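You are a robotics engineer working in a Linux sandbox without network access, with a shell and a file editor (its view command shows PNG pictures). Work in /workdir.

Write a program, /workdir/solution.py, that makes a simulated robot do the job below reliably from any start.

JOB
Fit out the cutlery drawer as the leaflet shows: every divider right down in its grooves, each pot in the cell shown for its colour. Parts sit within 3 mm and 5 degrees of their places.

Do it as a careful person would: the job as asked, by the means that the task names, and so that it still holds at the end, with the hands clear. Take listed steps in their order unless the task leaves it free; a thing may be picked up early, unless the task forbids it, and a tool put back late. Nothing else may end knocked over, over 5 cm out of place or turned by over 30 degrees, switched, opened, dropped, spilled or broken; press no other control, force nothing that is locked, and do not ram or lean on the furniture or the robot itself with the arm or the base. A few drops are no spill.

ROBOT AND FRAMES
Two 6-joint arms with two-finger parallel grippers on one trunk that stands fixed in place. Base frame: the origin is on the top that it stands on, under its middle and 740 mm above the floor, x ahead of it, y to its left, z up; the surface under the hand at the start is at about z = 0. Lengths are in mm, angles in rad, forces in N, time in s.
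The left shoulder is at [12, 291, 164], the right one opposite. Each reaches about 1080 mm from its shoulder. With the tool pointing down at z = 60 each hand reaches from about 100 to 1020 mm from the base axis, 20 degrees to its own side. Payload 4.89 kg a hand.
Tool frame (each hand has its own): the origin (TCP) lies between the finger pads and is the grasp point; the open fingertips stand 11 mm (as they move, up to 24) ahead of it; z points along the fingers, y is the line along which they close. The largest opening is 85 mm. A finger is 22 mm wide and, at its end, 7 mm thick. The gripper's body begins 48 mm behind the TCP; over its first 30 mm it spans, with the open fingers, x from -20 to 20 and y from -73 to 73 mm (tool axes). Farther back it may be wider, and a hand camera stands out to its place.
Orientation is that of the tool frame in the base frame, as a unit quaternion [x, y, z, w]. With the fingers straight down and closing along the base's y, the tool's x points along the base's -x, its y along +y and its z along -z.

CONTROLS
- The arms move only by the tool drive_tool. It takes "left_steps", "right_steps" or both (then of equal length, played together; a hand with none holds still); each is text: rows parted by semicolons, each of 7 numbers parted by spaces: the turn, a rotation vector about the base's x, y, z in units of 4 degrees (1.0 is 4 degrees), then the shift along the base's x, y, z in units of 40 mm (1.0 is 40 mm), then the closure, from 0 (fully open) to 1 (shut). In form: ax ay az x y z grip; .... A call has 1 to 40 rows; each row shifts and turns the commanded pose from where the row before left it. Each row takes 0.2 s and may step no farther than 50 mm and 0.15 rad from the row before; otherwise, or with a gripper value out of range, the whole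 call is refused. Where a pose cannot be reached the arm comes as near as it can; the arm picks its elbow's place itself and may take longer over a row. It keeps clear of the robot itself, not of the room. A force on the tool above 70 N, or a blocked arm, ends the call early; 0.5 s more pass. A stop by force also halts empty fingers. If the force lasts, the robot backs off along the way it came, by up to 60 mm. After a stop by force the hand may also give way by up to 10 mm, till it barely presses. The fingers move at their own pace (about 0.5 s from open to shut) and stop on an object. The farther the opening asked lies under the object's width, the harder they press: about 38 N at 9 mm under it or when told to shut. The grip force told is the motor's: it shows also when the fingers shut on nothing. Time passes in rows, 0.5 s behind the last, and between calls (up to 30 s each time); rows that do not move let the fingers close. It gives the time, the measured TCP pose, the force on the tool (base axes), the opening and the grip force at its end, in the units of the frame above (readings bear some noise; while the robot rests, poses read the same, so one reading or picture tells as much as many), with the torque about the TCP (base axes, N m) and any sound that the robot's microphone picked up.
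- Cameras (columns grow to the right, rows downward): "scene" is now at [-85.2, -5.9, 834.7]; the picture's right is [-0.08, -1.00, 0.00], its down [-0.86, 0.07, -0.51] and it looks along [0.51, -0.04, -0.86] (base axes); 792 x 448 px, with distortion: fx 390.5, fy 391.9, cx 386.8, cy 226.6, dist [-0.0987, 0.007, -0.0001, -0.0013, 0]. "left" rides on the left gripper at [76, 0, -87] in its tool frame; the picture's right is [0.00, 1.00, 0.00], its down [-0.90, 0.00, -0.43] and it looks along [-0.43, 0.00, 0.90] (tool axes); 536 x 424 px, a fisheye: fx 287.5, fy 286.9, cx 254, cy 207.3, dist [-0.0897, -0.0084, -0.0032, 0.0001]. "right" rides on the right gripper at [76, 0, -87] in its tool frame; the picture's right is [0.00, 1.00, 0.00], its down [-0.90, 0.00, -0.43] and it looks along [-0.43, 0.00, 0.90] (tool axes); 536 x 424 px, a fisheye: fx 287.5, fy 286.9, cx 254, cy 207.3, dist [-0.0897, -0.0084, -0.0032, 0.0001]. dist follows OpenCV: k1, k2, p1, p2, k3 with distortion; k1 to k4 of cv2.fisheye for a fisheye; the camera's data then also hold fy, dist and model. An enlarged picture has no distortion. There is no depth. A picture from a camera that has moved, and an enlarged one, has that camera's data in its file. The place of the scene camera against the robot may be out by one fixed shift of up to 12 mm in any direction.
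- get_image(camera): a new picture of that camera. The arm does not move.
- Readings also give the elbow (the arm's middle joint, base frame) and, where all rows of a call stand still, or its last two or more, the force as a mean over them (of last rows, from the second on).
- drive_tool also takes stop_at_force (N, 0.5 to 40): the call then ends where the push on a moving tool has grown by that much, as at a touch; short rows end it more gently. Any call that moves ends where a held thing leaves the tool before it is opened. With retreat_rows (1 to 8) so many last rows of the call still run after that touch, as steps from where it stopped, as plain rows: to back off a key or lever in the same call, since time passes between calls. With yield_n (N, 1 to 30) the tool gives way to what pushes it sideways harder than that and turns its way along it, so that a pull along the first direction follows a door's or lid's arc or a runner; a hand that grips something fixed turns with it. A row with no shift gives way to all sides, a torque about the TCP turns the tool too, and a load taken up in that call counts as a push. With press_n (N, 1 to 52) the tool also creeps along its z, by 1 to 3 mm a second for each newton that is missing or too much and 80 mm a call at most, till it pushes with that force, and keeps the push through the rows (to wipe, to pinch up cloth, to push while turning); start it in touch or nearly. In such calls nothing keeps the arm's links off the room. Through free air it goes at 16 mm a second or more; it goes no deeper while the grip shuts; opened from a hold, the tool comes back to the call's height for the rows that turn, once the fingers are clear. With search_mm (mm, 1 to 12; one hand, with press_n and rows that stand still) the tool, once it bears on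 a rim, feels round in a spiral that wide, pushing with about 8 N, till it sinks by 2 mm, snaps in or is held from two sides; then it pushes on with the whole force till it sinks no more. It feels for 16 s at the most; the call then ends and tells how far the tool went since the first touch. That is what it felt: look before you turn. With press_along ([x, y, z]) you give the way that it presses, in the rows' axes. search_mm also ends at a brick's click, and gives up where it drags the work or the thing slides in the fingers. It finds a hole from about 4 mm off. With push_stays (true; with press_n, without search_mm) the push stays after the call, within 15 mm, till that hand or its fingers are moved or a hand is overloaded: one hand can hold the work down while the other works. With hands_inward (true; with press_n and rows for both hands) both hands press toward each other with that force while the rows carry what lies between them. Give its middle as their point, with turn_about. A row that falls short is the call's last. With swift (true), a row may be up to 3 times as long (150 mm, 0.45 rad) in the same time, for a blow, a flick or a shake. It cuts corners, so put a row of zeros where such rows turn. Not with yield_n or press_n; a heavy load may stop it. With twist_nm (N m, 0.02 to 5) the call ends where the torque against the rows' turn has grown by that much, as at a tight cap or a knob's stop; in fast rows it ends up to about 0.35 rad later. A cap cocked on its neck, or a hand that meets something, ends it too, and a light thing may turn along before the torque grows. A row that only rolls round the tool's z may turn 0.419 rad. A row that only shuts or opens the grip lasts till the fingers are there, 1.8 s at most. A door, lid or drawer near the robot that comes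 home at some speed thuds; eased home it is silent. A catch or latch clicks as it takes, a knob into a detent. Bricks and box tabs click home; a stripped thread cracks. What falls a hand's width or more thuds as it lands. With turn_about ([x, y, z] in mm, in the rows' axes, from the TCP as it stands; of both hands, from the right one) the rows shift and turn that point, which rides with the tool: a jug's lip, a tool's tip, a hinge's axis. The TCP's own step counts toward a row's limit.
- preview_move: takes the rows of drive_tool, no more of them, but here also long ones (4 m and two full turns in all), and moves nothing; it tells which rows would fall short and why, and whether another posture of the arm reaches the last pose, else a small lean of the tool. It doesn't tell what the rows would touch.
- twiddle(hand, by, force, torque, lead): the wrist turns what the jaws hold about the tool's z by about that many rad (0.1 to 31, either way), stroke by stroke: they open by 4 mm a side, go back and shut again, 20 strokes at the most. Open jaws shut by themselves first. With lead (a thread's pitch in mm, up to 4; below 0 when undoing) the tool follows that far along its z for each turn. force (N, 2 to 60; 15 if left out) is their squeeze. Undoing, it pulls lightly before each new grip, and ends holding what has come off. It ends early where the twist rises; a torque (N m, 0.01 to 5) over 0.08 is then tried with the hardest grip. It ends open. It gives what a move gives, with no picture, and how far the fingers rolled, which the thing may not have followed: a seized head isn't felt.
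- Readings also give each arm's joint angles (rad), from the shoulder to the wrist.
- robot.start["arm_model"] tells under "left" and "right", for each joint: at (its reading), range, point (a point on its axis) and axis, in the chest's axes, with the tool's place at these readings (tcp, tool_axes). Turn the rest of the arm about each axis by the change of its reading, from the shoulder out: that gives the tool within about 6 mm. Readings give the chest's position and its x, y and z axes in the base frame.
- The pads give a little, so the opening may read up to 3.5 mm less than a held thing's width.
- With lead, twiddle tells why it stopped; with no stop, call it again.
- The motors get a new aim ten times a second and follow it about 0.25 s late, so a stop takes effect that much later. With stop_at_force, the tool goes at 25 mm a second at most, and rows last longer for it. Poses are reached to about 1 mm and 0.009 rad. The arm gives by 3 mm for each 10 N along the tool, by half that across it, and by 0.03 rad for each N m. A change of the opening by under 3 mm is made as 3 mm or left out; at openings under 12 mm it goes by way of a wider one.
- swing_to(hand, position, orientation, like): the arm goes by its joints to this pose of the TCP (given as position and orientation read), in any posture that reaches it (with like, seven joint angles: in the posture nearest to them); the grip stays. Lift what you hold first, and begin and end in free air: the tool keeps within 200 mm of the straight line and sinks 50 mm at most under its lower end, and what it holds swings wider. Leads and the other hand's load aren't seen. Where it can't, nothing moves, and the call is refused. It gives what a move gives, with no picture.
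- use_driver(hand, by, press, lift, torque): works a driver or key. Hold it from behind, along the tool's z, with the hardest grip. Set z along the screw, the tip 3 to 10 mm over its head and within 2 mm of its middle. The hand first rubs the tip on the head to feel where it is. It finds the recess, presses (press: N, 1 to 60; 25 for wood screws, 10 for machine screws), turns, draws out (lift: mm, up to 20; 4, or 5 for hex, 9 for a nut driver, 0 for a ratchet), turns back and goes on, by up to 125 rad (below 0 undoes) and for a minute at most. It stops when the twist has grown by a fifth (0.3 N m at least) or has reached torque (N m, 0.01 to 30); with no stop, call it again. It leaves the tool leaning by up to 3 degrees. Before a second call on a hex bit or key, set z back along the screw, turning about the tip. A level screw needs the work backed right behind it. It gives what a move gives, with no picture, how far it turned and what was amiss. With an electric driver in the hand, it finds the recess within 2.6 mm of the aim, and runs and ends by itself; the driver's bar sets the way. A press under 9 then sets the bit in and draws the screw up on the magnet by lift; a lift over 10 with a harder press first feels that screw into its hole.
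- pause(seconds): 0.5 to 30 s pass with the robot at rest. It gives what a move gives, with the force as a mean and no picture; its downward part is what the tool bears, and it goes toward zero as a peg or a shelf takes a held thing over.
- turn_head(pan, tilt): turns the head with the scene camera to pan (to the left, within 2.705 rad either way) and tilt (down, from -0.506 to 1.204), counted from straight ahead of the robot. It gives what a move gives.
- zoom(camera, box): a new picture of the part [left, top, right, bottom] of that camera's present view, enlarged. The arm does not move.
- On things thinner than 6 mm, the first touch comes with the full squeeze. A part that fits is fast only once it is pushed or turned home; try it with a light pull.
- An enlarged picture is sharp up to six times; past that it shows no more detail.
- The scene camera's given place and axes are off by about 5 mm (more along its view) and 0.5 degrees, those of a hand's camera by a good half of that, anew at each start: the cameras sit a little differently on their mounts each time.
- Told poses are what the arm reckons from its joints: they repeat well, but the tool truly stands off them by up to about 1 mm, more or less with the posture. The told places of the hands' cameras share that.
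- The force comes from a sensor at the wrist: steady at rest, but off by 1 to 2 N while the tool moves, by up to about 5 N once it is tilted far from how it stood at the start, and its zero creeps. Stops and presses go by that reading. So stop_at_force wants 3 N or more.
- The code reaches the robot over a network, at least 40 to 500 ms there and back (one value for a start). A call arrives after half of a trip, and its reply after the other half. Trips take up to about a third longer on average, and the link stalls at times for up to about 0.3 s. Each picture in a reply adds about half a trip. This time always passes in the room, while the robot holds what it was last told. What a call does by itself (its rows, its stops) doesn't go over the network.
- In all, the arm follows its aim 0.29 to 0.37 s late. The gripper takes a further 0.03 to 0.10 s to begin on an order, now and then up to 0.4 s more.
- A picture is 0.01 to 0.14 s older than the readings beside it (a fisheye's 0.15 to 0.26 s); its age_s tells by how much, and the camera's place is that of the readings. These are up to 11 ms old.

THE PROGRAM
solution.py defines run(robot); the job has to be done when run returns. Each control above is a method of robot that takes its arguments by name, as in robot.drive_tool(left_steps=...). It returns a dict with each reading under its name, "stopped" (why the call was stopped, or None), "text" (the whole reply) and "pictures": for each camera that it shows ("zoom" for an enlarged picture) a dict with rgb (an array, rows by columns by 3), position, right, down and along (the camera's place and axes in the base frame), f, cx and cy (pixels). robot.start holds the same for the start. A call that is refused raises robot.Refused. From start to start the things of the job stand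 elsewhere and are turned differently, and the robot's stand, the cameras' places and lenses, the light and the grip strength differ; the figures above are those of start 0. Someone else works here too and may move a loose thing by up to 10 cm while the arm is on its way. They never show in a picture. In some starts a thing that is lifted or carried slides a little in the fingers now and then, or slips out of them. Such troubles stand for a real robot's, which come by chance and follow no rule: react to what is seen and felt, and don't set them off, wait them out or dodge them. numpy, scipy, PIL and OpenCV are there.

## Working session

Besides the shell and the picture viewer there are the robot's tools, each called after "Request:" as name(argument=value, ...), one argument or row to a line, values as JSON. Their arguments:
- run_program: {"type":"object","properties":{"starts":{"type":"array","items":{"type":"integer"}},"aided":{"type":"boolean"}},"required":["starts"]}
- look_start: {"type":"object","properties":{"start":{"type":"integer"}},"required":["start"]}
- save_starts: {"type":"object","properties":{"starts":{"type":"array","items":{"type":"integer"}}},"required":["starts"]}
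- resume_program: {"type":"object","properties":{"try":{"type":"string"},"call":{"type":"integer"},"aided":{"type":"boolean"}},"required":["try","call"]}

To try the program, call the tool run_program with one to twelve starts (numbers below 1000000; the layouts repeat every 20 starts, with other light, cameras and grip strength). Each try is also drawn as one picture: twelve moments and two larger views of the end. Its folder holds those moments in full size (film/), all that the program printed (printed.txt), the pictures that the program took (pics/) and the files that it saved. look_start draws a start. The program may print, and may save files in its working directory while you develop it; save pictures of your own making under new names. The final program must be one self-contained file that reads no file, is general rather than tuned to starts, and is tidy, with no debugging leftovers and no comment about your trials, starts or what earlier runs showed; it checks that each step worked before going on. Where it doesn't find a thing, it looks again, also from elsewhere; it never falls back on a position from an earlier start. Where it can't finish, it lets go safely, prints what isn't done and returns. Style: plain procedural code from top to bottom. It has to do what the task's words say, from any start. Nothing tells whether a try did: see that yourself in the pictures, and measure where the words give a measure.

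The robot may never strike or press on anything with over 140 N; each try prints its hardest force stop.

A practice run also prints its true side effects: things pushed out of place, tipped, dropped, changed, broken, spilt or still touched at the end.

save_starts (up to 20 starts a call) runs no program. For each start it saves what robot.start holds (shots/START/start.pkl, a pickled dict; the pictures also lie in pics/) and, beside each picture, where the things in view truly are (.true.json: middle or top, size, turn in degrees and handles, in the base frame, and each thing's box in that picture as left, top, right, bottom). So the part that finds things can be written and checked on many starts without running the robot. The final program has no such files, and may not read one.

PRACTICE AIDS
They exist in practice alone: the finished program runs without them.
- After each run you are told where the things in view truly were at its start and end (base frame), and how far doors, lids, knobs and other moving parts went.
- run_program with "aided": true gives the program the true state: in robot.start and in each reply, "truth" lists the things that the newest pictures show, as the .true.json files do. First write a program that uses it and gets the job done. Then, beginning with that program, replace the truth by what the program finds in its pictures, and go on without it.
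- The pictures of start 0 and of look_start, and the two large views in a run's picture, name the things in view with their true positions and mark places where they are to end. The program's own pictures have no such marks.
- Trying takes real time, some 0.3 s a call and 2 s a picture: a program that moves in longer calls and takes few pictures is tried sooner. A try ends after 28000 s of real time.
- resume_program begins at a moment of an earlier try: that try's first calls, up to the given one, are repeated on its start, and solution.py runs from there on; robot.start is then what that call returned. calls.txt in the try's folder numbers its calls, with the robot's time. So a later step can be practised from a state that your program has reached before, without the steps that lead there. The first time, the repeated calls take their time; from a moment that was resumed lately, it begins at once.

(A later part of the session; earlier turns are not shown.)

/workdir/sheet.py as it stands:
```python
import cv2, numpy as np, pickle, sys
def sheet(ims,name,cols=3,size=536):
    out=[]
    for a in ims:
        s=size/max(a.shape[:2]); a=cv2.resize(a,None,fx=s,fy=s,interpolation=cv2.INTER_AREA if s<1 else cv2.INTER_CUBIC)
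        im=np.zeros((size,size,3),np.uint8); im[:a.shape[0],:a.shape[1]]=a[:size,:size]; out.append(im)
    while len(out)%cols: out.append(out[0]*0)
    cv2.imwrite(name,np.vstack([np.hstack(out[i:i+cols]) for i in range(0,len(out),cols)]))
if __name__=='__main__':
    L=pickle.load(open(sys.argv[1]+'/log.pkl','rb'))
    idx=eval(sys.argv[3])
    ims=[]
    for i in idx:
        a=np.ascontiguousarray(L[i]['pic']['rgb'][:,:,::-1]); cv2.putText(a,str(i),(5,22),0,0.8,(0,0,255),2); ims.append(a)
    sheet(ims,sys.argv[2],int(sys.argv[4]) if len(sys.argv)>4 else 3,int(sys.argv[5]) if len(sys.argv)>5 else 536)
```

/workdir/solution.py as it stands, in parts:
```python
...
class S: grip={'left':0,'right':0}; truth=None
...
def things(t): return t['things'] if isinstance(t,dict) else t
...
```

Request:
run_program(
  starts=[1,2,3,6],
  aided=true,
)

```text
start 1: the program crashed; ended at 13 s after 6 calls; force stops 0; side effects: none; picture: runs/008_start1/film.png
truly, at the start (base frame, mm): lengthwise divider middle [370.0, 205.0, 37.0], turned -90.0 degrees; lengthwise divider middle [370.0, 250.0, 37.0], turned -90.0 degrees; lengthwise divider middle [370.0, 295.0, 37.0], turned -90.0 degrees; cross divider middle [370.0, 340.0, 37.0], turned 0.0 degrees; short divider middle [260.0, -265.0, 37.0], turned -90.0 degrees; short divider middle [305.0, -265.0, 37.0], turned -90.0 degrees; short divider middle [350.0, -265.0, 37.0], turned -90.0 degrees; green pot middle [410.0, -265.0, 39.0], turned -90.0 degrees; white pot middle [495.0, -265.0, 39.0], turned -90.0 degrees; green pot middle [514.0, -460.0, 27.0], turned 95.0 degrees; white pot middle [443.0, -339.0, 39.0], turned 178.0 degrees; cutlery drawer leaflet middle [700.0, 70.0, 133.0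], turned -95.0 degrees; drawer box middle [366.0, -15.0, 52.0], turned -90.0 degrees; drawer parts board middle [370.0, -15.0, 13.0], turned -90.0 degrees; orange t-shirt middle [672.0, -434.0, 44.0], its own corners (two of the hem, then the upper outer ends) [[680.0, -527.0, 3.0], [654.0, -423.0, 2.0], [801.0, -514.0, 12.0], [613.0, -502.0, 1.0]], the middle of its top edge [704.0, -323.0, 5.0], 12% lying open
truly, at the end (base frame, mm): lengthwise divider middle [370.0, 205.0, 37.0], turned -90.0 degrees; lengthwise divider middle [370.0, 250.0, 37.0], turned -90.0 degrees; lengthwise divider middle [370.0, 295.0, 37.0], turned -90.0 degrees; cross divider middle [370.0, 340.0, 37.0], turned 0.0 degrees; short divider middle [260.0, -265.0, 37.0], turned -90.0 degrees; short divider middle [305.0, -265.0, 37.0], turned -90.0 degrees; short divider middle [350.0, -265.0, 37.0], turned -90.0 degrees; green pot middle [410.0, -265.0, 39.0], turned -90.0 degrees; white pot middle [495.0, -265.0, 39.0], turned -90.0 degrees; green pot middle [514.0, -460.0, 27.0], turned 95.0 degrees; white pot middle [443.0, -339.0, 39.0], turned 178.0 degrees; orange t-shirt middle [672.0, -434.0, 44.0], its own corners (two of the hem, then the upper outer ends) [[680.0, -527.0, 3.0], [654.0, -423.0, 2.0], [801.0, -514.0, 12.0], [613.0, -502.0, 1.0]], the middle of its top edge [704.0, -323.0, 5.0], 12% lying open
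Traceback (most recent call last):
  File "solution.py", line 84, in run
    b=np.array([t['box'] for t in things(S.truth) if 'pot' in t['name']]);
                ~^^^^^^^
KeyError: 'box'

start 2: the program crashed; ended at 10 s after 6 calls; force stops 0; side effects: none; picture: runs/008_start2/film.png
truly, at the start (base frame, mm): lengthwise divider middle [370.0, 305.0, 37.0], turned -90.0 degrees; lengthwise divider middle [370.0, 350.0, 37.0], turned -90.0 degrees; lengthwise divider middle [370.0, 395.0, 37.0], turned -90.0 degrees; cross divider middle [370.0, 440.0, 37.0], turned 0.0 degrees; short divider middle [260.0, -165.0, 37.0], turned -90.0 degrees; short divider middle [305.0, -165.0, 37.0], turned -90.0 degrees; short divider middle [350.0, -165.0, 37.0], turned -90.0 degrees; green pot middle [410.0, -165.0, 39.0], turned -90.0 degrees; white pot middle [545.0, -188.0, 35.0], turned 0.0 degrees; green pot middle [440.0, -359.0, 27.0], turned -120.0 degrees; white pot middle [410.0, -265.0, 39.0], turned -90.0 degrees; cutlery drawer leaflet middle [654.0, 188.0, 133.0], turned -92.0 degrees; drawer box middle [366.0, 85.0, 52.0], turned -90.0 degrees; orange t-shirt middle [672.0, -334.0, 44.0], its own corners (two of the hem, then the upper outer ends) [[680.0, -427.0, 3.0], [654.0, -323.0, 2.0], [801.0, -414.0, 12.0], [613.0, -402.0, 1.0]], the middle of its top edge [704.0, -223.0, 5.0], 12% lying open; drawer parts board middle [370.0, 85.0, 13.0], turned -90.0 degrees
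truly, at the end (base frame, mm): lengthwise divider middle [370.0, 305.0, 37.0], turned -90.0 degrees; lengthwise divider middle [370.0, 350.0, 37.0], turned -90.0 degrees; lengthwise divider middle [370.0, 395.0, 37.0], turned -90.0 degrees; cross divider middle [370.0, 440.0, 37.0], turned 0.0 degrees; short divider middle [260.0, -165.0, 37.0], turned -90.0 degrees; short divider middle [305.0, -165.0, 37.0], turned -90.0 degrees; short divider middle [350.0, -165.0, 37.0], turned -90.0 degrees; green pot middle [410.0, -165.0, 39.0], turned -90.0 degrees; white pot middle [545.0, -188.0, 35.0], turned 0.0 degrees; green pot middle [440.0, -359.0, 27.0], turned -120.0 degrees; white pot middle [410.0, -265.0, 39.0], turned -90.0 degrees
Traceback (most recent call last):
  File "solution.py", line 84, in run
    b=np.array([t['box'] for t in things(S.truth) if 'pot' in t['name']]);
                ~^^^^^^^
KeyError: 'box'

start 3: the program crashed; ended at 10 s after 6 calls; force stops 0; side effects: none; picture: runs/008_start3/film.png
truly, at the start (base frame, mm): lengthwise divider middle [320.0, 205.0, 37.0], turned -90.0 degrees; lengthwise divider middle [320.0, 250.0, 37.0], turned -90.0 degrees; lengthwise divider middle [320.0, 295.0, 37.0], turned -90.0 degrees; cross divider middle [320.0, 340.0, 37.0], turned 0.0 degrees; short divider middle [210.0, -265.0, 37.0], turned -90.0 degrees; short divider middle [255.0, -265.0, 37.0], turned -90.0 degrees; short divider middle [300.0, -265.0, 37.0], turned -90.0 degrees; green pot middle [360.0, -265.0, 39.0], turned -90.0 degrees; white pot middle [445.0, -265.0, 39.0], turned -90.0 degrees; green pot middle [478.0, -361.0, 39.0], turned 177.0 degrees; white pot middle [389.0, -455.0, 27.0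], turned -73.0 degrees; orange t-shirt middle [622.0, -433.0, 44.0], its own corners (two of the hem, then the upper outer ends) [[630.0, -527.0, 3.0], [604.0, -423.0, 2.0], [751.0, -514.0, 12.0], [563.0, -502.0, 1.0]], the middle of its top edge [654.0, -323.0, 5.0], 12% lying open; cutlery drawer leaflet middle [641.0, 64.0, 133.0], turned -93.0 degrees; drawer box middle [316.0, -15.0, 52.0], turned -90.0 degrees; drawer parts board middle [320.0, -15.0, 13.0], turned -90.0 degrees
truly, at the end (base frame, mm): lengthwise divider middle [320.0, 205.0, 37.0], turned -90.0 degrees; lengthwise divider middle [320.0, 250.0, 37.0], turned -90.0 degrees; lengthwise divider middle [320.0, 295.0, 37.0], turned -90.0 degrees; cross divider middle [320.0, 340.0, 37.0], turned 0.0 degrees; short divider middle [210.0, -265.0, 37.0], turned -90.0 degrees; short divider middle [255.0, -265.0, 37.0], turned -90.0 degrees; short divider middle [300.0, -265.0, 37.0], turned -90.0 degrees; green pot middle [360.0, -265.0, 39.0], turned -90.0 degrees; white pot middle [445.0, -265.0, 39.0], turned -90.0 degrees; green pot middle [478.0, -361.0, 39.0], turned 177.0 degrees; white pot middle [389.0, -455.0, 27.0], turned -73.0 degrees; orange t-shirt middle [622.0, -433.0, 44.0], its own corners (two of the hem, then the upper outer ends) [[630.0, -527.0, 3.0], [604.0, -423.0, 2.0], [751.0, -514.0, 12.0], [563.0, -502.0, 1.0]], the middle of its top edge [654.0, -323.0, 5.0], 12% lying open
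Traceback (most recent call last):
  File "solution.py", line 84, in run
    b=np.array([t['box'] for t in things(S.truth) if 'pot' in t['name']]);
                ~^^^^^^^
KeyError: 'box'

start 6: the program crashed; ended at 12 s after 6 calls; force stops 0; side effects: none; picture: runs/008_start6/film.png
truly, at the start (base frame, mm): lengthwise divider middle [370.0, 105.0, 37.0], turned -90.0 degrees; lengthwise divider middle [370.0, 150.0, 37.0], turned -90.0 degrees; lengthwise divider middle [370.0, 195.0, 37.0], turned -90.0 degrees; cross divider middle [370.0, 240.0, 37.0], turned 0.0 degrees; short divider middle [260.0, -365.0, 37.0], turned -90.0 degrees; short divider middle [305.0, -365.0, 37.0], turned -90.0 degrees; short divider middle [350.0, -365.0, 37.0], turned -90.0 degrees; green pot middle [410.0, -365.0, 39.0], turned -90.0 degrees; white pot middle [488.0, -388.0, 39.0], turned 7.0 degrees; green pot middle [550.0, -465.0, 34.0], turned 95.0 degrees; white pot middle [410.0, -465.0, 39.0], turned -90.0 degrees; cutlery drawer leaflet middle [683.0, -109.0, 133.0], turned -91.0 degrees; drawer box middle [366.0, -115.0, 52.0], turned -90.0 degrees; orange t-shirt middle [672.0, -533.0, 44.0], its own corners (two of the hem, then the upper outer ends) [[680.0, -627.0, 3.0], [654.0, -523.0, 2.0], [801.0, -614.0, 12.0], [613.0, -602.0, 1.0]], the middle of its top edge [704.0, -423.0, 5.0], 12% lying open; drawer parts board middle [370.0, -115.0, 13.0], turned -90.0 degrees
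truly, at the end (base frame, mm): lengthwise divider middle [370.0, 105.0, 37.0], turned -90.0 degrees; lengthwise divider middle [370.0, 150.0, 37.0], turned -90.0 degrees; lengthwise divider middle [370.0, 195.0, 37.0], turned -90.0 degrees; cross divider middle [370.0, 240.0, 37.0], turned 0.0 degrees; short divider middle [260.0, -365.0, 37.0], turned -90.0 degrees; short divider middle [305.0, -365.0, 37.0], turned -90.0 degrees; short divider middle [350.0, -365.0, 37.0], turned -90.0 degrees; green pot middle [410.0, -365.0, 39.0], turned -90.0 degrees; white pot middle [488.0, -388.0, 39.0], turned 7.0 degrees; green pot middle [550.0, -465.0, 34.0], turned 95.0 degrees; white pot middle [410.0, -465.0, 39.0], turned -90.0 degrees; orange t-shirt middle [672.0, -533.0, 44.0], its own corners (two of the hem, then the upper outer ends) [[680.0, -627.0, 3.0], [654.0, -523.0, 2.0], [801.0, -614.0, 12.0], [613.0, -602.0, 1.0]], the middle of its top edge [704.0, -423.0, 5.0], 12% lying open
Traceback (most recent call last):
  File "solution.py", line 84, in run
    b=np.array([t['box'] for t in things(S.truth) if 'pot' in t['name']]);
                ~^^^^^^^
KeyError: 'box'
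```

```bash
cd /workdir; for i in 1 2 3 6; do echo == $i; grep -E "TRUTH|\['" runs/008_start$i/out.txt | cut -c1-170; done
```

```text
== 1
== 2
== 3
== 6
```

```bash
cd /workdir && python3 - <<'EOF'
s=open('solution.py').read()
s=s.replace("b=np.array([t['box'] for t in things(S.truth) if 'pot' in t['name']]); ","P=np.array([t['centre'] for t in T if 'pot' in t['name']]); q=(P-p['position'])@np.array([p['right'],p['down'],p['along']]).T; u=q[:,:2]/q[:,2:]*p['f']*0.98+[p['cx'],p['cy']]; b=np.c_[u-18,u+18]")
open('solution.py','w').write(s)
EOF
```

```text
(no output)
```

Request:
run_program(
  starts=[1],
  aided=true,
)

```text
start 1: the program ran to its end; ended at 373 s after 185 calls; force stops 0; side effects: none; picture: runs/009_start1/film.png
truly, at the start (base frame, mm): lengthwise divider middle [370.0, 205.0, 37.0], turned -90.0 degrees; lengthwise divider middle [370.0, 250.0, 37.0], turned -90.0 degrees; lengthwise divider middle [370.0, 295.0, 37.0], turned -90.0 degrees; cross divider middle [370.0, 340.0, 37.0], turned 0.0 degrees; short divider middle [260.0, -265.0, 37.0], turned -90.0 degrees; short divider middle [305.0, -265.0, 37.0], turned -90.0 degrees; short divider middle [350.0, -265.0, 37.0], turned -90.0 degrees; green pot middle [410.0, -265.0, 39.0], turned -90.0 degrees; white pot middle [495.0, -265.0, 39.0], turned -90.0 degrees; green pot middle [514.0, -460.0, 27.0], turned 95.0 degrees; white pot middle [443.0, -339.0, 39.0], turned 178.0 degrees; cutlery drawer leaflet middle [700.0, 70.0, 133.0], turned -95.0 degrees; drawer box middle [366.0, -15.0, 52.0], turned -90.0 degrees; drawer parts board middle [370.0, -15.0, 13.0], turned -90.0 degrees; orange t-shirt middle [672.0, -434.0, 44.0], its own corners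 (two of the hem, then the upper outer ends) [[680.0, -527.0, 3.0], [654.0, -423.0, 2.0], [801.0, -514.0, 12.0], [613.0, -502.0, 1.0]], the middle of its top edge [704.0, -323.0, 5.0], 12% lying open
truly, at the end (base frame, mm): lengthwise divider middle [375.0, -93.0, 45.0], turned -90.0 degrees; lengthwise divider middle [376.0, -15.0, 45.0], turned -90.0 degrees; lengthwise divider middle [375.0, 62.0, 45.0], turned -90.0 degrees; cross divider middle [433.0, -16.0, 45.0], turned -90.0 degrees; short divider middle [335.0, -131.0, 45.0], turned -90.0 degrees; short divider middle [336.0, -53.0, 45.0], turned -90.0 degrees; short divider middle [335.0, 102.0, 45.0], turned -90.0 degrees; green pot middle [420.0, -234.0, 39.0], turned -98.0 degrees; white pot middle [465.0, -131.0, 47.0], turned -90.0 degrees; green pot middle [467.0, 101.0, 47.0], turned 90.0 degrees; white pot middle [467.0, 24.0, 47.0], turned 90.0 degrees; drawer box middle [366.0, -15.0, 52.0], turned -90.0 degrees; drawer parts board middle [370.0, -15.0, 13.0], turned -90.0 degrees; cutlery drawer leaflet middle [700.0, 70.0, 133.0], turned -95.0 degrees; orange t-shirt middle [672.0, -434.0, 44.0], its own corners (two of the hem, then the upper outer ends) [[680.0, -527.0, 3.0], [654.0, -423.0, 2.0], [801.0, -514.0, 12.0], [613.0, -502.0, 1.0]], the middle of its top edge [704.0, -323.0, 5.0], 12% lying open
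```

```bash
cd /workdir; for i in 1; do echo == $i; grep -E "TRUTH|\['" runs/009_start$i/out.txt | cut -c1-170; done
```

```text
== 1
TRUTH hover long 47.6 ('lengthwise divider', (375.0, -92.0, 104.0), -90.0, 0) [-0.3  0.4 29.3]
TRUTH above long 59.7 ('lengthwise divider', (375.0, -93.0, 45.0), -90.0, 0) [  -4.5 -343.5  124.6]
TRUTH hover long 76.0 ('lengthwise divider', (375.0, -15.0, 104.0), -90.0, 1) [-0.2 -0.1 29.6]
TRUTH above long 87.8 ('lengthwise divider', (375.0, -15.0, 45.0), -90.0, 0) [  -5.3 -311.   124.7]
TRUTH hover long 102.7 ('lengthwise divider', (376.0, 63.0, 104.0), -90.0, 0) [-0.8  0.7 30.1]
TRUTH above cross 114.2 ('lengthwise divider', (376.0, 63.0, 45.0), -90.0, 0) [  18.1 -277.4  123.9]
TRUTH hover cross 137.2 ('cross divider', (433.0, -15.0, 104.0), -90.0, 0) [25.   0.1 29.2]
TRUTH above short 158.7 ('lengthwise divider', (376.0, 62.0, 45.0), -90.0, 0) [327.4  25.1 124.6]
TRUTH above short 158.7 ('cross divider', (433.0, -16.0, 45.0), -90.0, 0) [249.5  82.3 124.6]
TRUTH hover short 172.7 ('short divider', (335.0, 101.0, 99.0), -90.0, 0) [-0.2 -0.1 35.1]
TRUTH above short 192.1 ('lengthwise divider', (375.0, 62.0, 45.0), -90.0, 0) [326.2  69.3 124.7]
TRUTH above short 192.1 ('short divider', (335.0, 102.0, 45.0), -90.0, 0) [366.1  29.2 124.8]
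TRUTH hover short 216.0 ('short divider', (335.0, -54.0, 97.0), -90.0, 1) [ 0.1 -0.1 36.1]
TRUTH above short 234.6 ('lengthwise divider', (376.0, -93.0, 45.0), -90.0, 0) [171.2 116.  124.4]
TRUTH above short 234.6 ('lengthwise divider', (376.0, -15.0, 45.0), -90.0, 0) [249.2 116.2 124.4]
TRUTH above short 234.6 ('short divider', (336.0, -53.0, 45.0), -90.0, 0) [211.3  76.1 124.4]
TRUTH hover short 247.5 ('short divider', (335.0, -131.0, 105.0), -90.0, 0) [ 0.4  0.  29.5]
TRUTH pots 258.4 ('short divider', (335.0, -131.0, 45.0), -90.0, 0) [124.2 234.8 215.3]
TRUTH hover pot 280.7 ('green pot', (467.0, 101.0, 105.0), 90.0, 1) [-0.6  0.2 33.8]
TRUTH pots 292.1 ('green pot', (467.0, 101.0, 47.0), 90.0, 0) [ -3.6 464.9 213.9]
TRUTH hover pot 315.0 ('green pot', (410.0, -264.0, 39.0), -89.0, 0) [-287.4  -55.5  101.1]
TRUTH hover pot 315.0 ('white pot', (466.0, 25.0, 98.0), 90.0, 1) [ 1.5 -0.3 40.5]
TRUTH pots 325.4 ('white pot', (467.0, 24.0, 47.0), 90.0, 0) [ -7.3 389.8 212.5]
TRUTH LOSTcarry 340.6 ('green pot', (420.0, -234.0, 39.0), -98.0, 0) [-59.6 -15.1 121.2]
TRUTH hover pot 366.1 ('white pot', (467.0, -131.0, 95.0), -90.0, 1) [ 0.3  0.4 43.4]
TRUTH end 372.9 ('white pot', (465.0, -131.0, 47.0), -90.0, 0) [ 1.000e-01 -1.900e+00  1.368e+02]
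```

```bash
cd /workdir && grep -n -B9 -A3 "LOSTcarry 340" runs/009_start1/out.txt | cut -c1-260; grep -B8 -A6 "hover short 216" runs/009_start1/out.txt | cut -c1-150
```

```text
182-TRUTH pots 325.4 ('white pot', (467.0, 24.0, 47.0), 90.0, 0) [ -7.3 389.8 212.5]
183-move       r 329.3 [410.0, -264.2, 170.1] [  0.     0.13 -89.03] F [-0.3, 0.3, -0.2] [-0.04, -0.05, 0.01] w 72.8 0.1  
184-grip       r 330.6 [410.1, -264.3, 170.2] [  0.     0.13 -89.03] F [0.3, 0.4, -0.4] [-0.05, 0.03, 0.01] w 72.8 0.1  
185-snap 27 right above pot
186-move       r 335.9 [409.4, -263.8, 72.2] [  0.     0.13 -89.03] F [-0.2, 0.4, -0.7] [-0.04, -0.03, 0.01] w 72.3 0.1  
187-grip       r 337.4 [409.3, -263.8, 72.4] [  0.     0.13 -89.03] F [0.1, 0.6, -0.1] [-0.07, 0.02, 0.01] w 54.4 20.6  
188-move       r 339.1 [409.9, -264.1, 159.2] [  0.     0.13 -89.03] F [-0.5, -0.2, -1.3] [0.04, -0.08, 0.0] w 54.4 20.6  
189-move       r 340.6 [434.5, -173.8, 160.0] [ -0.13  -0.25 -89.59] F [0.3, -0.5, -0.8] [0.1, 0.03, 0.02] w 48.8 0.0 stopped in row 4 (right hand): the held thing left the tool; the commanded pose is now the measured one 
190-snap 28 right LOSTcarry
191:TRUTH LOSTcarry 340.6 ('green pot', (420.0, -234.0, 39.0), -98.0, 0) [-59.6 -15.1 121.2]
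192-snap 29 scene 
193-move       r 344.9 [460.4, -365.3, 260.1] [ 0.11 -0.23  0.11] F [-0.3, 0.1, -0.5] [0.0, -0.02, 0.01] w 48.8 0.0  
194-snap 30 right pots
fine       r 207.0 [335.6, -54.7, 132.8] [ -0.13  -0.13 -90.16] F [-0.3, -0.4, -0.6] [0.07, -0.05, -0.01] w 9.9 43.4  
fine       r 208.5 [334.7, -53.3, 133.3] [  0.25   0.25 -90.16] F [-0.5, -0.1, -0.8] [0.03, -0.07, 0.01] w 9.9 42.6  
fine       r 210.0 [334.5, -54.3, 133.8] [ -0.13  -0.13 -90.16] F [-0.5, -0.7, -1.3] [0.1, -0.07, 0.0] w 9.9 42.3  
fine       r 211.5 [335.3, -53.1, 132.4] [ -0.13  -0.13 -89.68] F [0.0, 0.1, -0.7] [0.01, -0.01, 0.01] w 9.9 43.3  
fine       r 213.0 [335.4, -54.2, 132.9] [  0.25   0.13 -90.  ] F [-0.6, 0.0, -1.2] [0.0, -0.07, 0.01] w 9.9 42.8  
fine       r 214.5 [334.5, -53.4, 132.9] [  0.25   0.13 -90.  ] F [-0.2, -0.4, -0.9] [0.06, -0.03, 0.01] w 9.9 42.3  
fine       r 216.0 [335.0, -53.9, 133.1] [ -0.13  -0.25 -90.  ] F [-0.6, 0.0, -1.2] [0.01, -0.09, 0.0] w 9.9 42.9  
snap 17 right hover short
TRUTH hover short 216.0 ('short divider', (335.0, -54.0, 97.0), -90.0, 1) [ 0.1 -0.1 36.1]
down       r 219.7 [335.6, -53.6, 80.8] [ -0.13  -0.25 -90.  ] F [0.0, -0.1, 0.2] [0.08, -0.02, 0.0] w 9.9 42.4 stopped in row 13 (right hand): the fo
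wiggle     r 222.2 [335.5, -53.5, 80.7] [  0.    -0.13 -90.  ] F [-0.2, -1.6, 4.1] [0.16, 0.04, 0.02] w 9.9 42.7  
down       r 223.5 [335.8, -53.5, 80.4] [  0.     0.   -89.84] F [-0.1, -0.1, -0.4] [0.02, -0.05, 0.01] w 9.9 42.8 stopped in row 3 (right hand): the 
wiggle     r 226.0 [335.8, -53.2, 80.4] [  0.     0.   -89.84] F [-0.5, -0.1, 3.6] [-0.02, 0.01, -0.01] w 9.9 42.8  
down       r 227.2 [336.0, -53.1, 80.4] [  0.     0.   -89.84] F [0.2, -0.6, 0.5] [0.05, -0.06, 0.01] w 9.9 42.3 stopped in row 2 (right hand): the fo
grip       r 228.7 [336.0, -53.1, 80.3] [  0.     0.   -89.84] F [0.0, -0.3, -0.1] [0.05, 0.01, 0.01] w 29.6 0.1  
```

Request:
run_program(
  starts=[2,3,6,7,18],
  aided=true,
)

```text
start 2: the program ran to its end; ended at 325 s after 176 calls; force stops 0; side effects: none; picture: runs/010_start2/film.png
truly, at the start (base frame, mm): lengthwise divider middle [370.0, 305.0, 37.0], turned -90.0 degrees; lengthwise divider middle [370.0, 350.0, 37.0], turned -90.0 degrees; lengthwise divider middle [370.0, 395.0, 37.0], turned -90.0 degrees; cross divider middle [370.0, 440.0, 37.0], turned 0.0 degrees; short divider middle [260.0, -165.0, 37.0], turned -90.0 degrees; short divider middle [305.0, -165.0, 37.0], turned -90.0 degrees; short divider middle [350.0, -165.0, 37.0], turned -90.0 degrees; green pot middle [410.0, -165.0, 39.0], turned -90.0 degrees; white pot middle [545.0, -188.0, 35.0], turned 0.0 degrees; green pot middle [440.0, -359.0, 27.0], turned -120.0 degrees; white pot middle [410.0, -265.0, 39.0], turned -90.0 degrees; cutlery drawer leaflet middle [654.0, 188.0, 133.0], turned -92.0 degrees; drawer box middle [366.0, 85.0, 52.0], turned -90.0 degrees; orange t-shirt middle [672.0, -334.0, 44.0], its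 own corners (two of the hem, then the upper outer ends) [[680.0, -427.0, 3.0], [654.0, -323.0, 2.0], [801.0, -414.0, 12.0], [613.0, -402.0, 1.0]], the middle of its top edge [704.0, -223.0, 5.0], 12% lying open; drawer parts board middle [370.0, 85.0, 13.0], turned -90.0 degrees
truly, at the end (base frame, mm): lengthwise divider middle [376.0, 7.0, 45.0], turned -90.0 degrees; lengthwise divider middle [376.0, 85.0, 45.0], turned -90.0 degrees; lengthwise divider middle [375.0, 162.0, 45.0], turned -90.0 degrees; cross divider middle [433.0, 85.0, 45.0], turned -90.0 degrees; short divider middle [335.0, -31.0, 45.0], turned -90.0 degrees; short divider middle [336.0, 47.0, 45.0], turned -90.0 degrees; short divider middle [335.0, 201.0, 45.0], turned -90.0 degrees; green pot middle [466.0, 201.0, 47.0], turned -89.0 degrees; white pot middle [467.0, -27.0, 80.0], turned -90.0 degrees; green pot middle [467.0, 123.0, 47.0], turned -89.0 degrees; white pot middle [467.0, 46.0, 47.0], turned -90.0 degrees; drawer box middle [366.0, 85.0, 52.0], turned -90.0 degrees; drawer parts board middle [370.0, 85.0, 13.0], turned -90.0 degrees; cutlery drawer leaflet middle [654.0, 188.0, 133.0], turned -92.0 degrees; orange t-shirt middle [672.0, -334.0, 44.0], its own corners (two of the hem, then the upper outer ends) [[680.0, -427.0, 3.0], [654.0, -323.0, 2.0], [801.0, -414.0, 12.0], [613.0, -402.0, 1.0]], the middle of its top edge [704.0, -223.0, 5.0], 12% lying open

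start 3: the program ran to its end; ended at 331 s after 178 calls; force stops 0; side effects: none; picture: runs/010_start3/film.png
truly, at the start (base frame, mm): lengthwise divider middle [320.0, 205.0, 37.0], turned -90.0 degrees; lengthwise divider middle [320.0, 250.0, 37.0], turned -90.0 degrees; lengthwise divider middle [320.0, 295.0, 37.0], turned -90.0 degrees; cross divider middle [320.0, 340.0, 37.0], turned 0.0 degrees; short divider middle [210.0, -265.0, 37.0], turned -90.0 degrees; short divider middle [255.0, -265.0, 37.0], turned -90.0 degrees; short divider middle [300.0, -265.0, 37.0], turned -90.0 degrees; green pot middle [360.0, -265.0, 39.0], turned -90.0 degrees; white pot middle [445.0, -265.0, 39.0], turned -90.0 degrees; green pot middle [478.0, -361.0, 39.0], turned 177.0 degrees; white pot middle [389.0, -455.0, 27.0], turned -73.0 degrees; orange t-shirt middle [622.0, -433.0, 44.0], its own corners (two of the hem, then the upper outer ends) [[630.0, -527.0, 3.0], [604.0, -423.0, 2.0], [751.0, -514.0, 12.0], [563.0, -502.0, 1.0]], the middle of its top edge [654.0, -323.0, 5.0], 12% lying open; cutlery drawer leaflet middle [641.0, 64.0, 133.0], turned -93.0 degrees; drawer box middle [316.0, -15.0, 52.0], turned -90.0 degrees; drawer parts board middle [320.0, -15.0, 13.0], turned -90.0 degrees
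truly, at the end (base frame, mm): lengthwise divider middle [325.0, -93.0, 45.0], turned -90.0 degrees; lengthwise divider middle [326.0, -15.0, 45.0], turned -90.0 degrees; lengthwise divider middle [326.0, 63.0, 45.0], turned -90.0 degrees; cross divider middle [383.0, -15.0, 45.0], turned -90.0 degrees; short divider middle [285.0, -131.0, 45.0], turned -90.0 degrees; short divider middle [286.0, -53.0, 45.0], turned -90.0 degrees; short divider middle [286.0, 102.0, 45.0], turned -90.0 degrees; green pot middle [417.0, -55.0, 47.0], turned -90.0 degrees; white pot middle [417.0, -132.0, 47.0], turned -90.0 degrees; green pot middle [417.0, 24.0, 47.0], turned 90.0 degrees; white pot middle [416.0, 100.0, 47.0], turned -90.0 degrees; drawer box middle [316.0, -15.0, 52.0], turned -90.0 degrees; drawer parts board middle [320.0, -15.0, 13.0], turned -90.0 degrees; cutlery drawer leaflet middle [641.0, 64.0, 133.0], turned -93.0 degrees; orange t-shirt middle [622.0, -433.0, 44.0], its own corners (two of the hem, then the upper outer ends) [[630.0, -527.0, 3.0], [604.0, -423.0, 2.0], [751.0, -514.0, 12.0], [563.0, -502.0, 1.0]], the middle of its top edge [654.0, -323.0, 5.0], 12% lying open

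start 6: the program ran to its end; ended at 312 s after 164 calls; force stops 0; side effects: none; picture: runs/010_start6/film.png
truly, at the start (base frame, mm): lengthwise divider middle [370.0, 105.0, 37.0], turned -90.0 degrees; lengthwise divider middle [370.0, 150.0, 37.0], turned -90.0 degrees; lengthwise divider middle [370.0, 195.0, 37.0], turned -90.0 degrees; cross divider middle [370.0, 240.0, 37.0], turned 0.0 degrees; short divider middle [260.0, -365.0, 37.0], turned -90.0 degrees; short divider middle [305.0, -365.0, 37.0], turned -90.0 degrees; short divider middle [350.0, -365.0, 37.0], turned -90.0 degrees; green pot middle [410.0, -365.0, 39.0], turned -90.0 degrees; white pot middle [488.0, -388.0, 39.0], turned 7.0 degrees; green pot middle [550.0, -465.0, 34.0], turned 95.0 degrees; white pot middle [410.0, -465.0, 39.0], turned -90.0 degrees; cutlery drawer leaflet middle [683.0, -109.0, 133.0], turned -91.0 degrees; drawer box middle [366.0, -115.0, 52.0], turned -90.0 degrees; orange t-shirt middle [672.0, -533.0, 44.0], its own corners (two of the hem, then the upper outer ends) [[680.0, -627.0, 3.0], [654.0, -523.0, 2.0], [801.0, -614.0, 12.0], [613.0, -602.0, 1.0]], the middle of its top edge [704.0, -423.0, 5.0], 12% lying open; drawer parts board middle [370.0, -115.0, 13.0], turned -90.0 degrees
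truly, at the end (base frame, mm): lengthwise divider middle [375.0, -193.0, 45.0], turned -90.0 degrees; lengthwise divider middle [375.0, -115.0, 45.0], turned -90.0 degrees; lengthwise divider middle [375.0, -38.0, 45.0], turned -90.0 degrees; cross divider middle [433.0, -115.0, 45.0], turned -90.0 degrees; short divider middle [335.0, -231.0, 45.0], turned -90.0 degrees; short divider middle [336.0, -153.0, 45.0], turned -90.0 degrees; short divider middle [335.0, 2.0, 45.0], turned -90.0 degrees; green pot middle [466.0, -75.0, 47.0], turned -90.0 degrees; white pot middle [466.0, 1.0, 47.0], turned -88.0 degrees; green pot middle [553.0, -464.0, 34.0], turned 95.0 degrees; white pot middle [467.0, -154.0, 47.0], turned -90.0 degrees; drawer box middle [366.0, -115.0, 52.0], turned -90.0 degrees; drawer parts board middle [370.0, -115.0, 13.0], turned -90.0 degrees; cutlery drawer leaflet middle [683.0, -109.0, 133.0], turned -91.0 degrees; orange t-shirt middle [672.0, -533.0, 44.0], its own corners (two of the hem, then the upper outer ends) [[680.0, -627.0, 3.0], [654.0, -523.0, 2.0], [801.0, -614.0, 12.0], [613.0, -602.0, 1.0]], the middle of its top edge [704.0, -423.0, 5.0], 12% lying open

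start 7: the program ran to its end; ended at 310 s after 178 calls; force stops 0; side effects: none; picture: runs/010_start7/film.png
truly, at the start (base frame, mm): lengthwise divider middle [320.0, 205.0, 37.0], turned -90.0 degrees; lengthwise divider middle [320.0, 250.0, 37.0], turned -90.0 degrees; lengthwise divider middle [320.0, 295.0, 37.0], turned -90.0 degrees; cross divider middle [320.0, 340.0, 37.0], turned 0.0 degrees; short divider middle [210.0, -265.0, 37.0], turned -90.0 degrees; short divider middle [255.0, -265.0, 37.0], turned -90.0 degrees; short divider middle [300.0, -265.0, 37.0], turned -90.0 degrees; green pot middle [360.0, -265.0, 39.0], turned -90.0 degrees; white pot middle [440.0, -339.0, 39.0], turned -1.0 degrees; green pot middle [480.0, -438.0, 35.0], turned 65.0 degrees; white pot middle [379.0, -450.0, 33.0], turned 129.0 degrees; drawer box middle [316.0, -15.0, 52.0], turned -90.0 degrees; drawer parts board middle [320.0, -15.0, 13.0], turned -90.0 degrees; orange t-shirt middle [622.0, -433.0, 44.0], its own corners (two of the hem, then the upper outer ends) [[630.0, -527.0, 3.0], [604.0, -423.0, 2.0], [751.0, -514.0, 12.0], [563.0, -502.0, 1.0]], the middle of its top edge [654.0, -323.0, 5.0], 12% lying open; cutlery drawer leaflet middle [632.0, 102.0, 133.0], turned -88.0 degrees
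truly, at the end (base frame, mm): lengthwise divider middle [325.0, -92.0, 45.0], turned -90.0 degrees; lengthwise divider middle [325.0, -15.0, 45.0], turned -90.0 degrees; lengthwise divider middle [325.0, 62.0, 45.0], turned -90.0 degrees; cross divider middle [383.0, -15.0, 45.0], turned -90.0 degrees; short divider middle [285.0, -132.0, 45.0], turned -90.0 degrees; short divider middle [285.0, -54.0, 45.0], turned -90.0 degrees; short divider middle [285.0, 100.0, 97.0], turned -91.0 degrees; green pot middle [415.0, 102.0, 47.0], turned -90.0 degrees; white pot middle [416.0, 24.0, 47.0], turned -90.0 degrees; green pot middle [480.0, -438.0, 35.0], turned 65.0 degrees; white pot middle [415.0, -131.0, 47.0], turned 90.0 degrees; drawer box middle [316.0, -15.0, 52.0], turned -90.0 degrees; drawer parts board middle [320.0, -15.0, 13.0], turned -90.0 degrees; cutlery drawer leaflet middle [632.0, 102.0, 133.0], turned -88.0 degrees; orange t-shirt middle [622.0, -433.0, 44.0], its own corners (two of the hem, then the upper outer ends) [[630.0, -527.0, 3.0], [604.0, -423.0, 2.0], [751.0, -514.0, 12.0], [563.0, -502.0, 1.0]], the middle of its top edge [654.0, -323.0, 5.0], 12% lying open

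start 18: the program crashed; ended at 12 s after 6 calls; force stops 0; side effects: none; picture: runs/010_start18/film.png
truly, at the start (base frame, mm): lengthwise divider middle [320.0, 155.0, 37.0], turned -90.0 degrees; lengthwise divider middle [320.0, 200.0, 37.0], turned -90.0 degrees; lengthwise divider middle [320.0, 245.0, 37.0], turned -90.0 degrees; cross divider middle [320.0, 290.0, 37.0], turned 0.0 degrees; short divider middle [210.0, -315.0, 37.0], turned -90.0 degrees; short divider middle [255.0, -315.0, 37.0], turned -90.0 degrees; short divider middle [300.0, -315.0, 37.0], turned -90.0 degrees; green pot middle [360.0, -315.0, 39.0], turned -90.0 degrees; white pot middle [445.0, -315.0, 39.0], turned -90.0 degrees; green pot middle [445.0, -415.0, 39.0], turned -90.0 degrees; white pot middle [413.0, -514.0, 27.0], turned -82.0 degrees; cutlery drawer leaflet middle [595.0, -52.0, 133.0], turned -90.0 degrees; orange t-shirt middle [622.0, -483.0, 44.0], its own corners (two of the hem, then the upper outer ends) [[630.0, -577.0, 3.0], [604.0, -473.0, 2.0], [751.0, -564.0, 12.0], [563.0, -552.0, 1.0]], the middle of its top edge [654.0, -373.0, 5.0], 12% lying open; drawer box middle [316.0, -65.0, 52.0], turned -90.0 degrees; drawer parts board middle [320.0, -65.0, 13.0], turned -90.0 degrees
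truly, at the end (base frame, mm): lengthwise divider middle [320.0, 155.0, 37.0], turned -90.0 degrees; lengthwise divider middle [320.0, 200.0, 37.0], turned -90.0 degrees; lengthwise divider middle [320.0, 245.0, 37.0], turned -90.0 degrees; cross divider middle [320.0, 290.0, 37.0], turned 0.0 degrees; short divider middle [210.0, -315.0, 37.0], turned -90.0 degrees; short divider middle [255.0, -315.0, 37.0], turned -90.0 degrees; short divider middle [300.0, -315.0, 37.0], turned -90.0 degrees; green pot middle [360.0, -315.0, 39.0], turned -90.0 degrees; white pot middle [445.0, -315.0, 39.0], turned -90.0 degrees; green pot middle [445.0, -415.0, 39.0], turned -90.0 degrees; white pot middle [413.0, -514.0, 27.0], turned -82.0 degrees; orange t-shirt middle [622.0, -483.0, 44.0], its own corners (two of the hem, then the upper outer ends) [[630.0, -577.0, 3.0], [604.0, -473.0, 2.0], [751.0, -564.0, 12.0], [563.0, -552.0, 1.0]], the middle of its top edge [654.0, -373.0, 5.0], 12% lying open
Traceback (most recent call last):
  File "solution.py", line 83, in run
    snap(robot,'scene',[b[0]-30,b[1]-10,b[2]+30,b[3]+10] if b[1]>10 else b,tag='leaflet')
    ~~~~^^^^^^^^^^^^^^^^^^^^^^^^^^^^^^^^^^^^^^^^^^^^^^^^^^^^^^^^^^^^^^^^^^^^^^^^^^^^^^^^^
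  File "solution.py", line 33, in snap
    r=robot.zoom(camera=hand,box=box) if box else robot.get_image(camera=hand)
      ~~~~~~~~~~^^^^^^^^^^^^^^^^^^^^^
Refused: -1 is not a number from 0 to 448
```

```bash
cd /workdir; for i in 2 3 6 7 18; do echo == $i; grep -E "TRUTH (hover|LOST|lost)|\['" runs/010_start$i/out.txt | cut -c1-170; done
```

```text
== 2
TRUTH hover long 44.9 ('lengthwise divider', (375.0, 7.0, 104.0), -90.0, 0) [ 0.2 -0.4 28.8]
TRUTH hover long 70.3 ('lengthwise divider', (375.0, 85.0, 103.0), -90.0, 0) [-0.  -0.3 29.7]
TRUTH hover long 92.6 ('lengthwise divider', (375.0, 163.0, 105.0), -90.0, 0) [ 0.3  0.3 29.4]
TRUTH hover long 92.6 ('white pot', (546.0, -188.0, 35.0), 0.0, 18) [-170.1 -351.1   98.4]
TRUTH hover cross 127.7 ('cross divider', (432.0, 85.0, 104.0), -90.0, 0) [24.6 -0.9 29.1]
TRUTH hover short 161.2 ('short divider', (335.0, 201.0, 105.0), -90.0, 0) [ 0.  -0.4 28.2]
TRUTH hover short 184.0 ('short divider', (336.0, 46.0, 105.0), -90.0, 0) [ 0.   0.6 29.1]
TRUTH hover short 205.4 ('short divider', (335.0, -31.0, 105.0), -90.0, 0) [ 0.1 -0.2 29.2]
TRUTH hover pot 232.6 ('green pot', (466.0, 201.0, 107.0), -90.0, 0) [-0.1 -0.4 33. ]
TRUTH hover pot 261.7 ('green pot', (467.0, 123.0, 107.0), -90.0, 1) [-0.5  0.5 33.4]
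TRUTH hover pot 287.9 ('white pot', (467.0, 47.0, 107.0), -90.0, 0) [ 0.6  0.7 33.2]
TRUTH hover pot 313.2 ('white pot', (467.0, -30.0, 107.0), -90.0, 18) [ 1.5  0.5 33.2]
== 3
TRUTH hover long 42.1 ('lengthwise divider', (326.0, -93.0, 104.0), -90.0, 0) [-0.8 -0.3 29.3]
TRUTH hover long 65.4 ('lengthwise divider', (324.0, -15.0, 105.0), -90.0, 0) [ 0.7 -0.3 28.5]
TRUTH hover long 87.9 ('lengthwise divider', (325.0, 63.0, 104.0), -90.0, 0) [ 0.4  0.3 29.9]
TRUTH hover cross 115.1 ('cross divider', (384.0, -15.0, 104.0), -90.0, 0) [25.   0.7 28.8]
TRUTH hover short 151.5 ('short divider', (286.0, 102.0, 102.0), -90.0, 0) [ 0.9  0.8 32.1]
TRUTH hover short 182.7 ('short divider', (285.0, -54.0, 99.0), -90.0, 0) [ 0.1 -0.1 34. ]
TRUTH hover short 210.6 ('short divider', (286.0, -131.0, 104.0), -90.0, 0) [ 0.6  0.8 30.1]
TRUTH hover pot 239.9 ('white pot', (417.0, 101.0, 107.0), -90.0, 0) [-0.1  0.6 33.4]
TRUTH hover pot 271.2 ('green pot', (417.0, 24.0, 106.0), 90.0, 1) [ 0.   0.4 33. ]
TRUTH hover pot 299.8 ('green pot', (417.0, -54.0, 105.0), -90.0, 0) [-0.4  0.4 33.4]
TRUTH hover pot 324.7 ('white pot', (417.0, -131.0, 106.0), -90.0, 0) [-0.1  0.6 33.8]
== 6
TRUTH hover long 42.4 ('lengthwise divider', (374.0, -192.0, 106.0), -90.0, 0) [ 0.6  0.2 28.2]
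TRUTH hover long 67.0 ('lengthwise divider', (375.0, -115.0, 103.0), -90.0, 0) [ 0.1  0.1 29.8]
TRUTH hover long 90.0 ('lengthwise divider', (375.0, -37.0, 104.0), -90.0, 0) [ 0.4  0.2 29.8]
TRUTH hover cross 115.3 ('cross divider', (433.0, -115.0, 104.0), -90.0, 0) [25.1 -0.  29.1]
TRUTH hover cross 115.3 ('green pot', (551.0, -465.0, 34.0), 95.0, 17) [-324.6  117.9  100.7]
TRUTH hover short 150.9 ('short divider', (335.0, 1.0, 104.0), -90.0, 0) [-0.3  0.3 29. ]
TRUTH hover short 173.8 ('short divider', (335.0, -154.0, 106.0), -90.0, 0) [ 0.  -0.2 28.3]
TRUTH hover short 195.6 ('short divider', (335.0, -231.0, 105.0), -90.0, 1) [ 0.1 -0.1 29.2]
TRUTH hover pot 223.3 ('white pot', (467.0, 2.0, 106.0), -90.0, 0) [ 0.5  0.2 33.4]
TRUTH hover pot 223.3 ('green pot', (551.0, -465.0, 34.0), 95.0, 16) [-466.5   84.   105.6]
TRUTH hover pot 251.5 ('green pot', (466.0, -76.0, 105.0), -90.0, 0) [ 0.  -0.4 33.7]
TRUTH hover pot 279.4 ('white pot', (466.0, -154.0, 105.0), -90.0, 0) [ 0.1 -0.3 33.2]
TRUTH hover pot 306.1 ('green pot', (553.0, -464.0, 34.0), 95.0, 18) [-232.3   87.   106.4]
== 7
TRUTH hover long 46.6 ('lengthwise divider', (325.0, -93.0, 104.0), -90.0, 0) [-0.1 -0.2 28.9]
TRUTH hover long 68.9 ('lengthwise divider', (325.0, -15.0, 105.0), -90.0, 0) [ 0.1  0.  28.6]
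TRUTH hover long 96.4 ('lengthwise divider', (325.0, 62.0, 104.0), -90.0, 0) [-0.3 -0.6 29.1]
TRUTH hover cross 122.9 ('cross divider', (383.0, -15.0, 103.0), -90.0, 0) [24.7 -0.1 29.7]
TRUTH hover short 158.9 ('short divider', (284.0, 101.0, 98.0), -90.0, 3) [-0.7 -1.2 35.6]
TRUTH hover short 186.5 ('short divider', (284.0, -54.0, 104.0), -90.0, 0) [-0.2 -1.1 29. ]
TRUTH hover short 207.3 ('short divider', (284.0, -132.0, 105.0), -90.0, 0) [-0.4 -0.9 28.9]
TRUTH hover pot 235.4 ('green pot', (416.0, 102.0, 106.0), -90.0, 0) [ 0.4 -0.8 33.5]
TRUTH hover pot 263.6 ('white pot', (416.0, 24.0, 107.0), -90.0, 0) [ 0.5 -0.8 32.5]
TRUTH LOSTlift 284.3 ('short divider', (285.0, 100.0, 97.0), -91.0, 5) [485.6 274.2  61.3]
TRUTH LOSTlift 284.3 ('white pot', (377.0, -458.0, 27.0), 134.0, 0) [ -5.7  -6.  130.7]
TRUTH hover pot 303.9 ('white pot', (416.0, -133.0, 106.0), 90.0, 0) [-1.9 -0.5 32.7]
== 18
```

```bash
cd /workdir && python3 -c "
import cv2, numpy as np, pickle
from sheet import sheet
R=['009_start1','010_start2','010_start6','010_start7']
ims=[]
for r in R:
    L=pickle.load(open(f'runs/{r}/log.pkl','rb'))
    ims+=[L[i]['pic']['rgb'][:,:,::-1] for i in (1,2,4,5)]
sheet(ims,'v/a.png',4,400)"
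```

```text
(no output)
```

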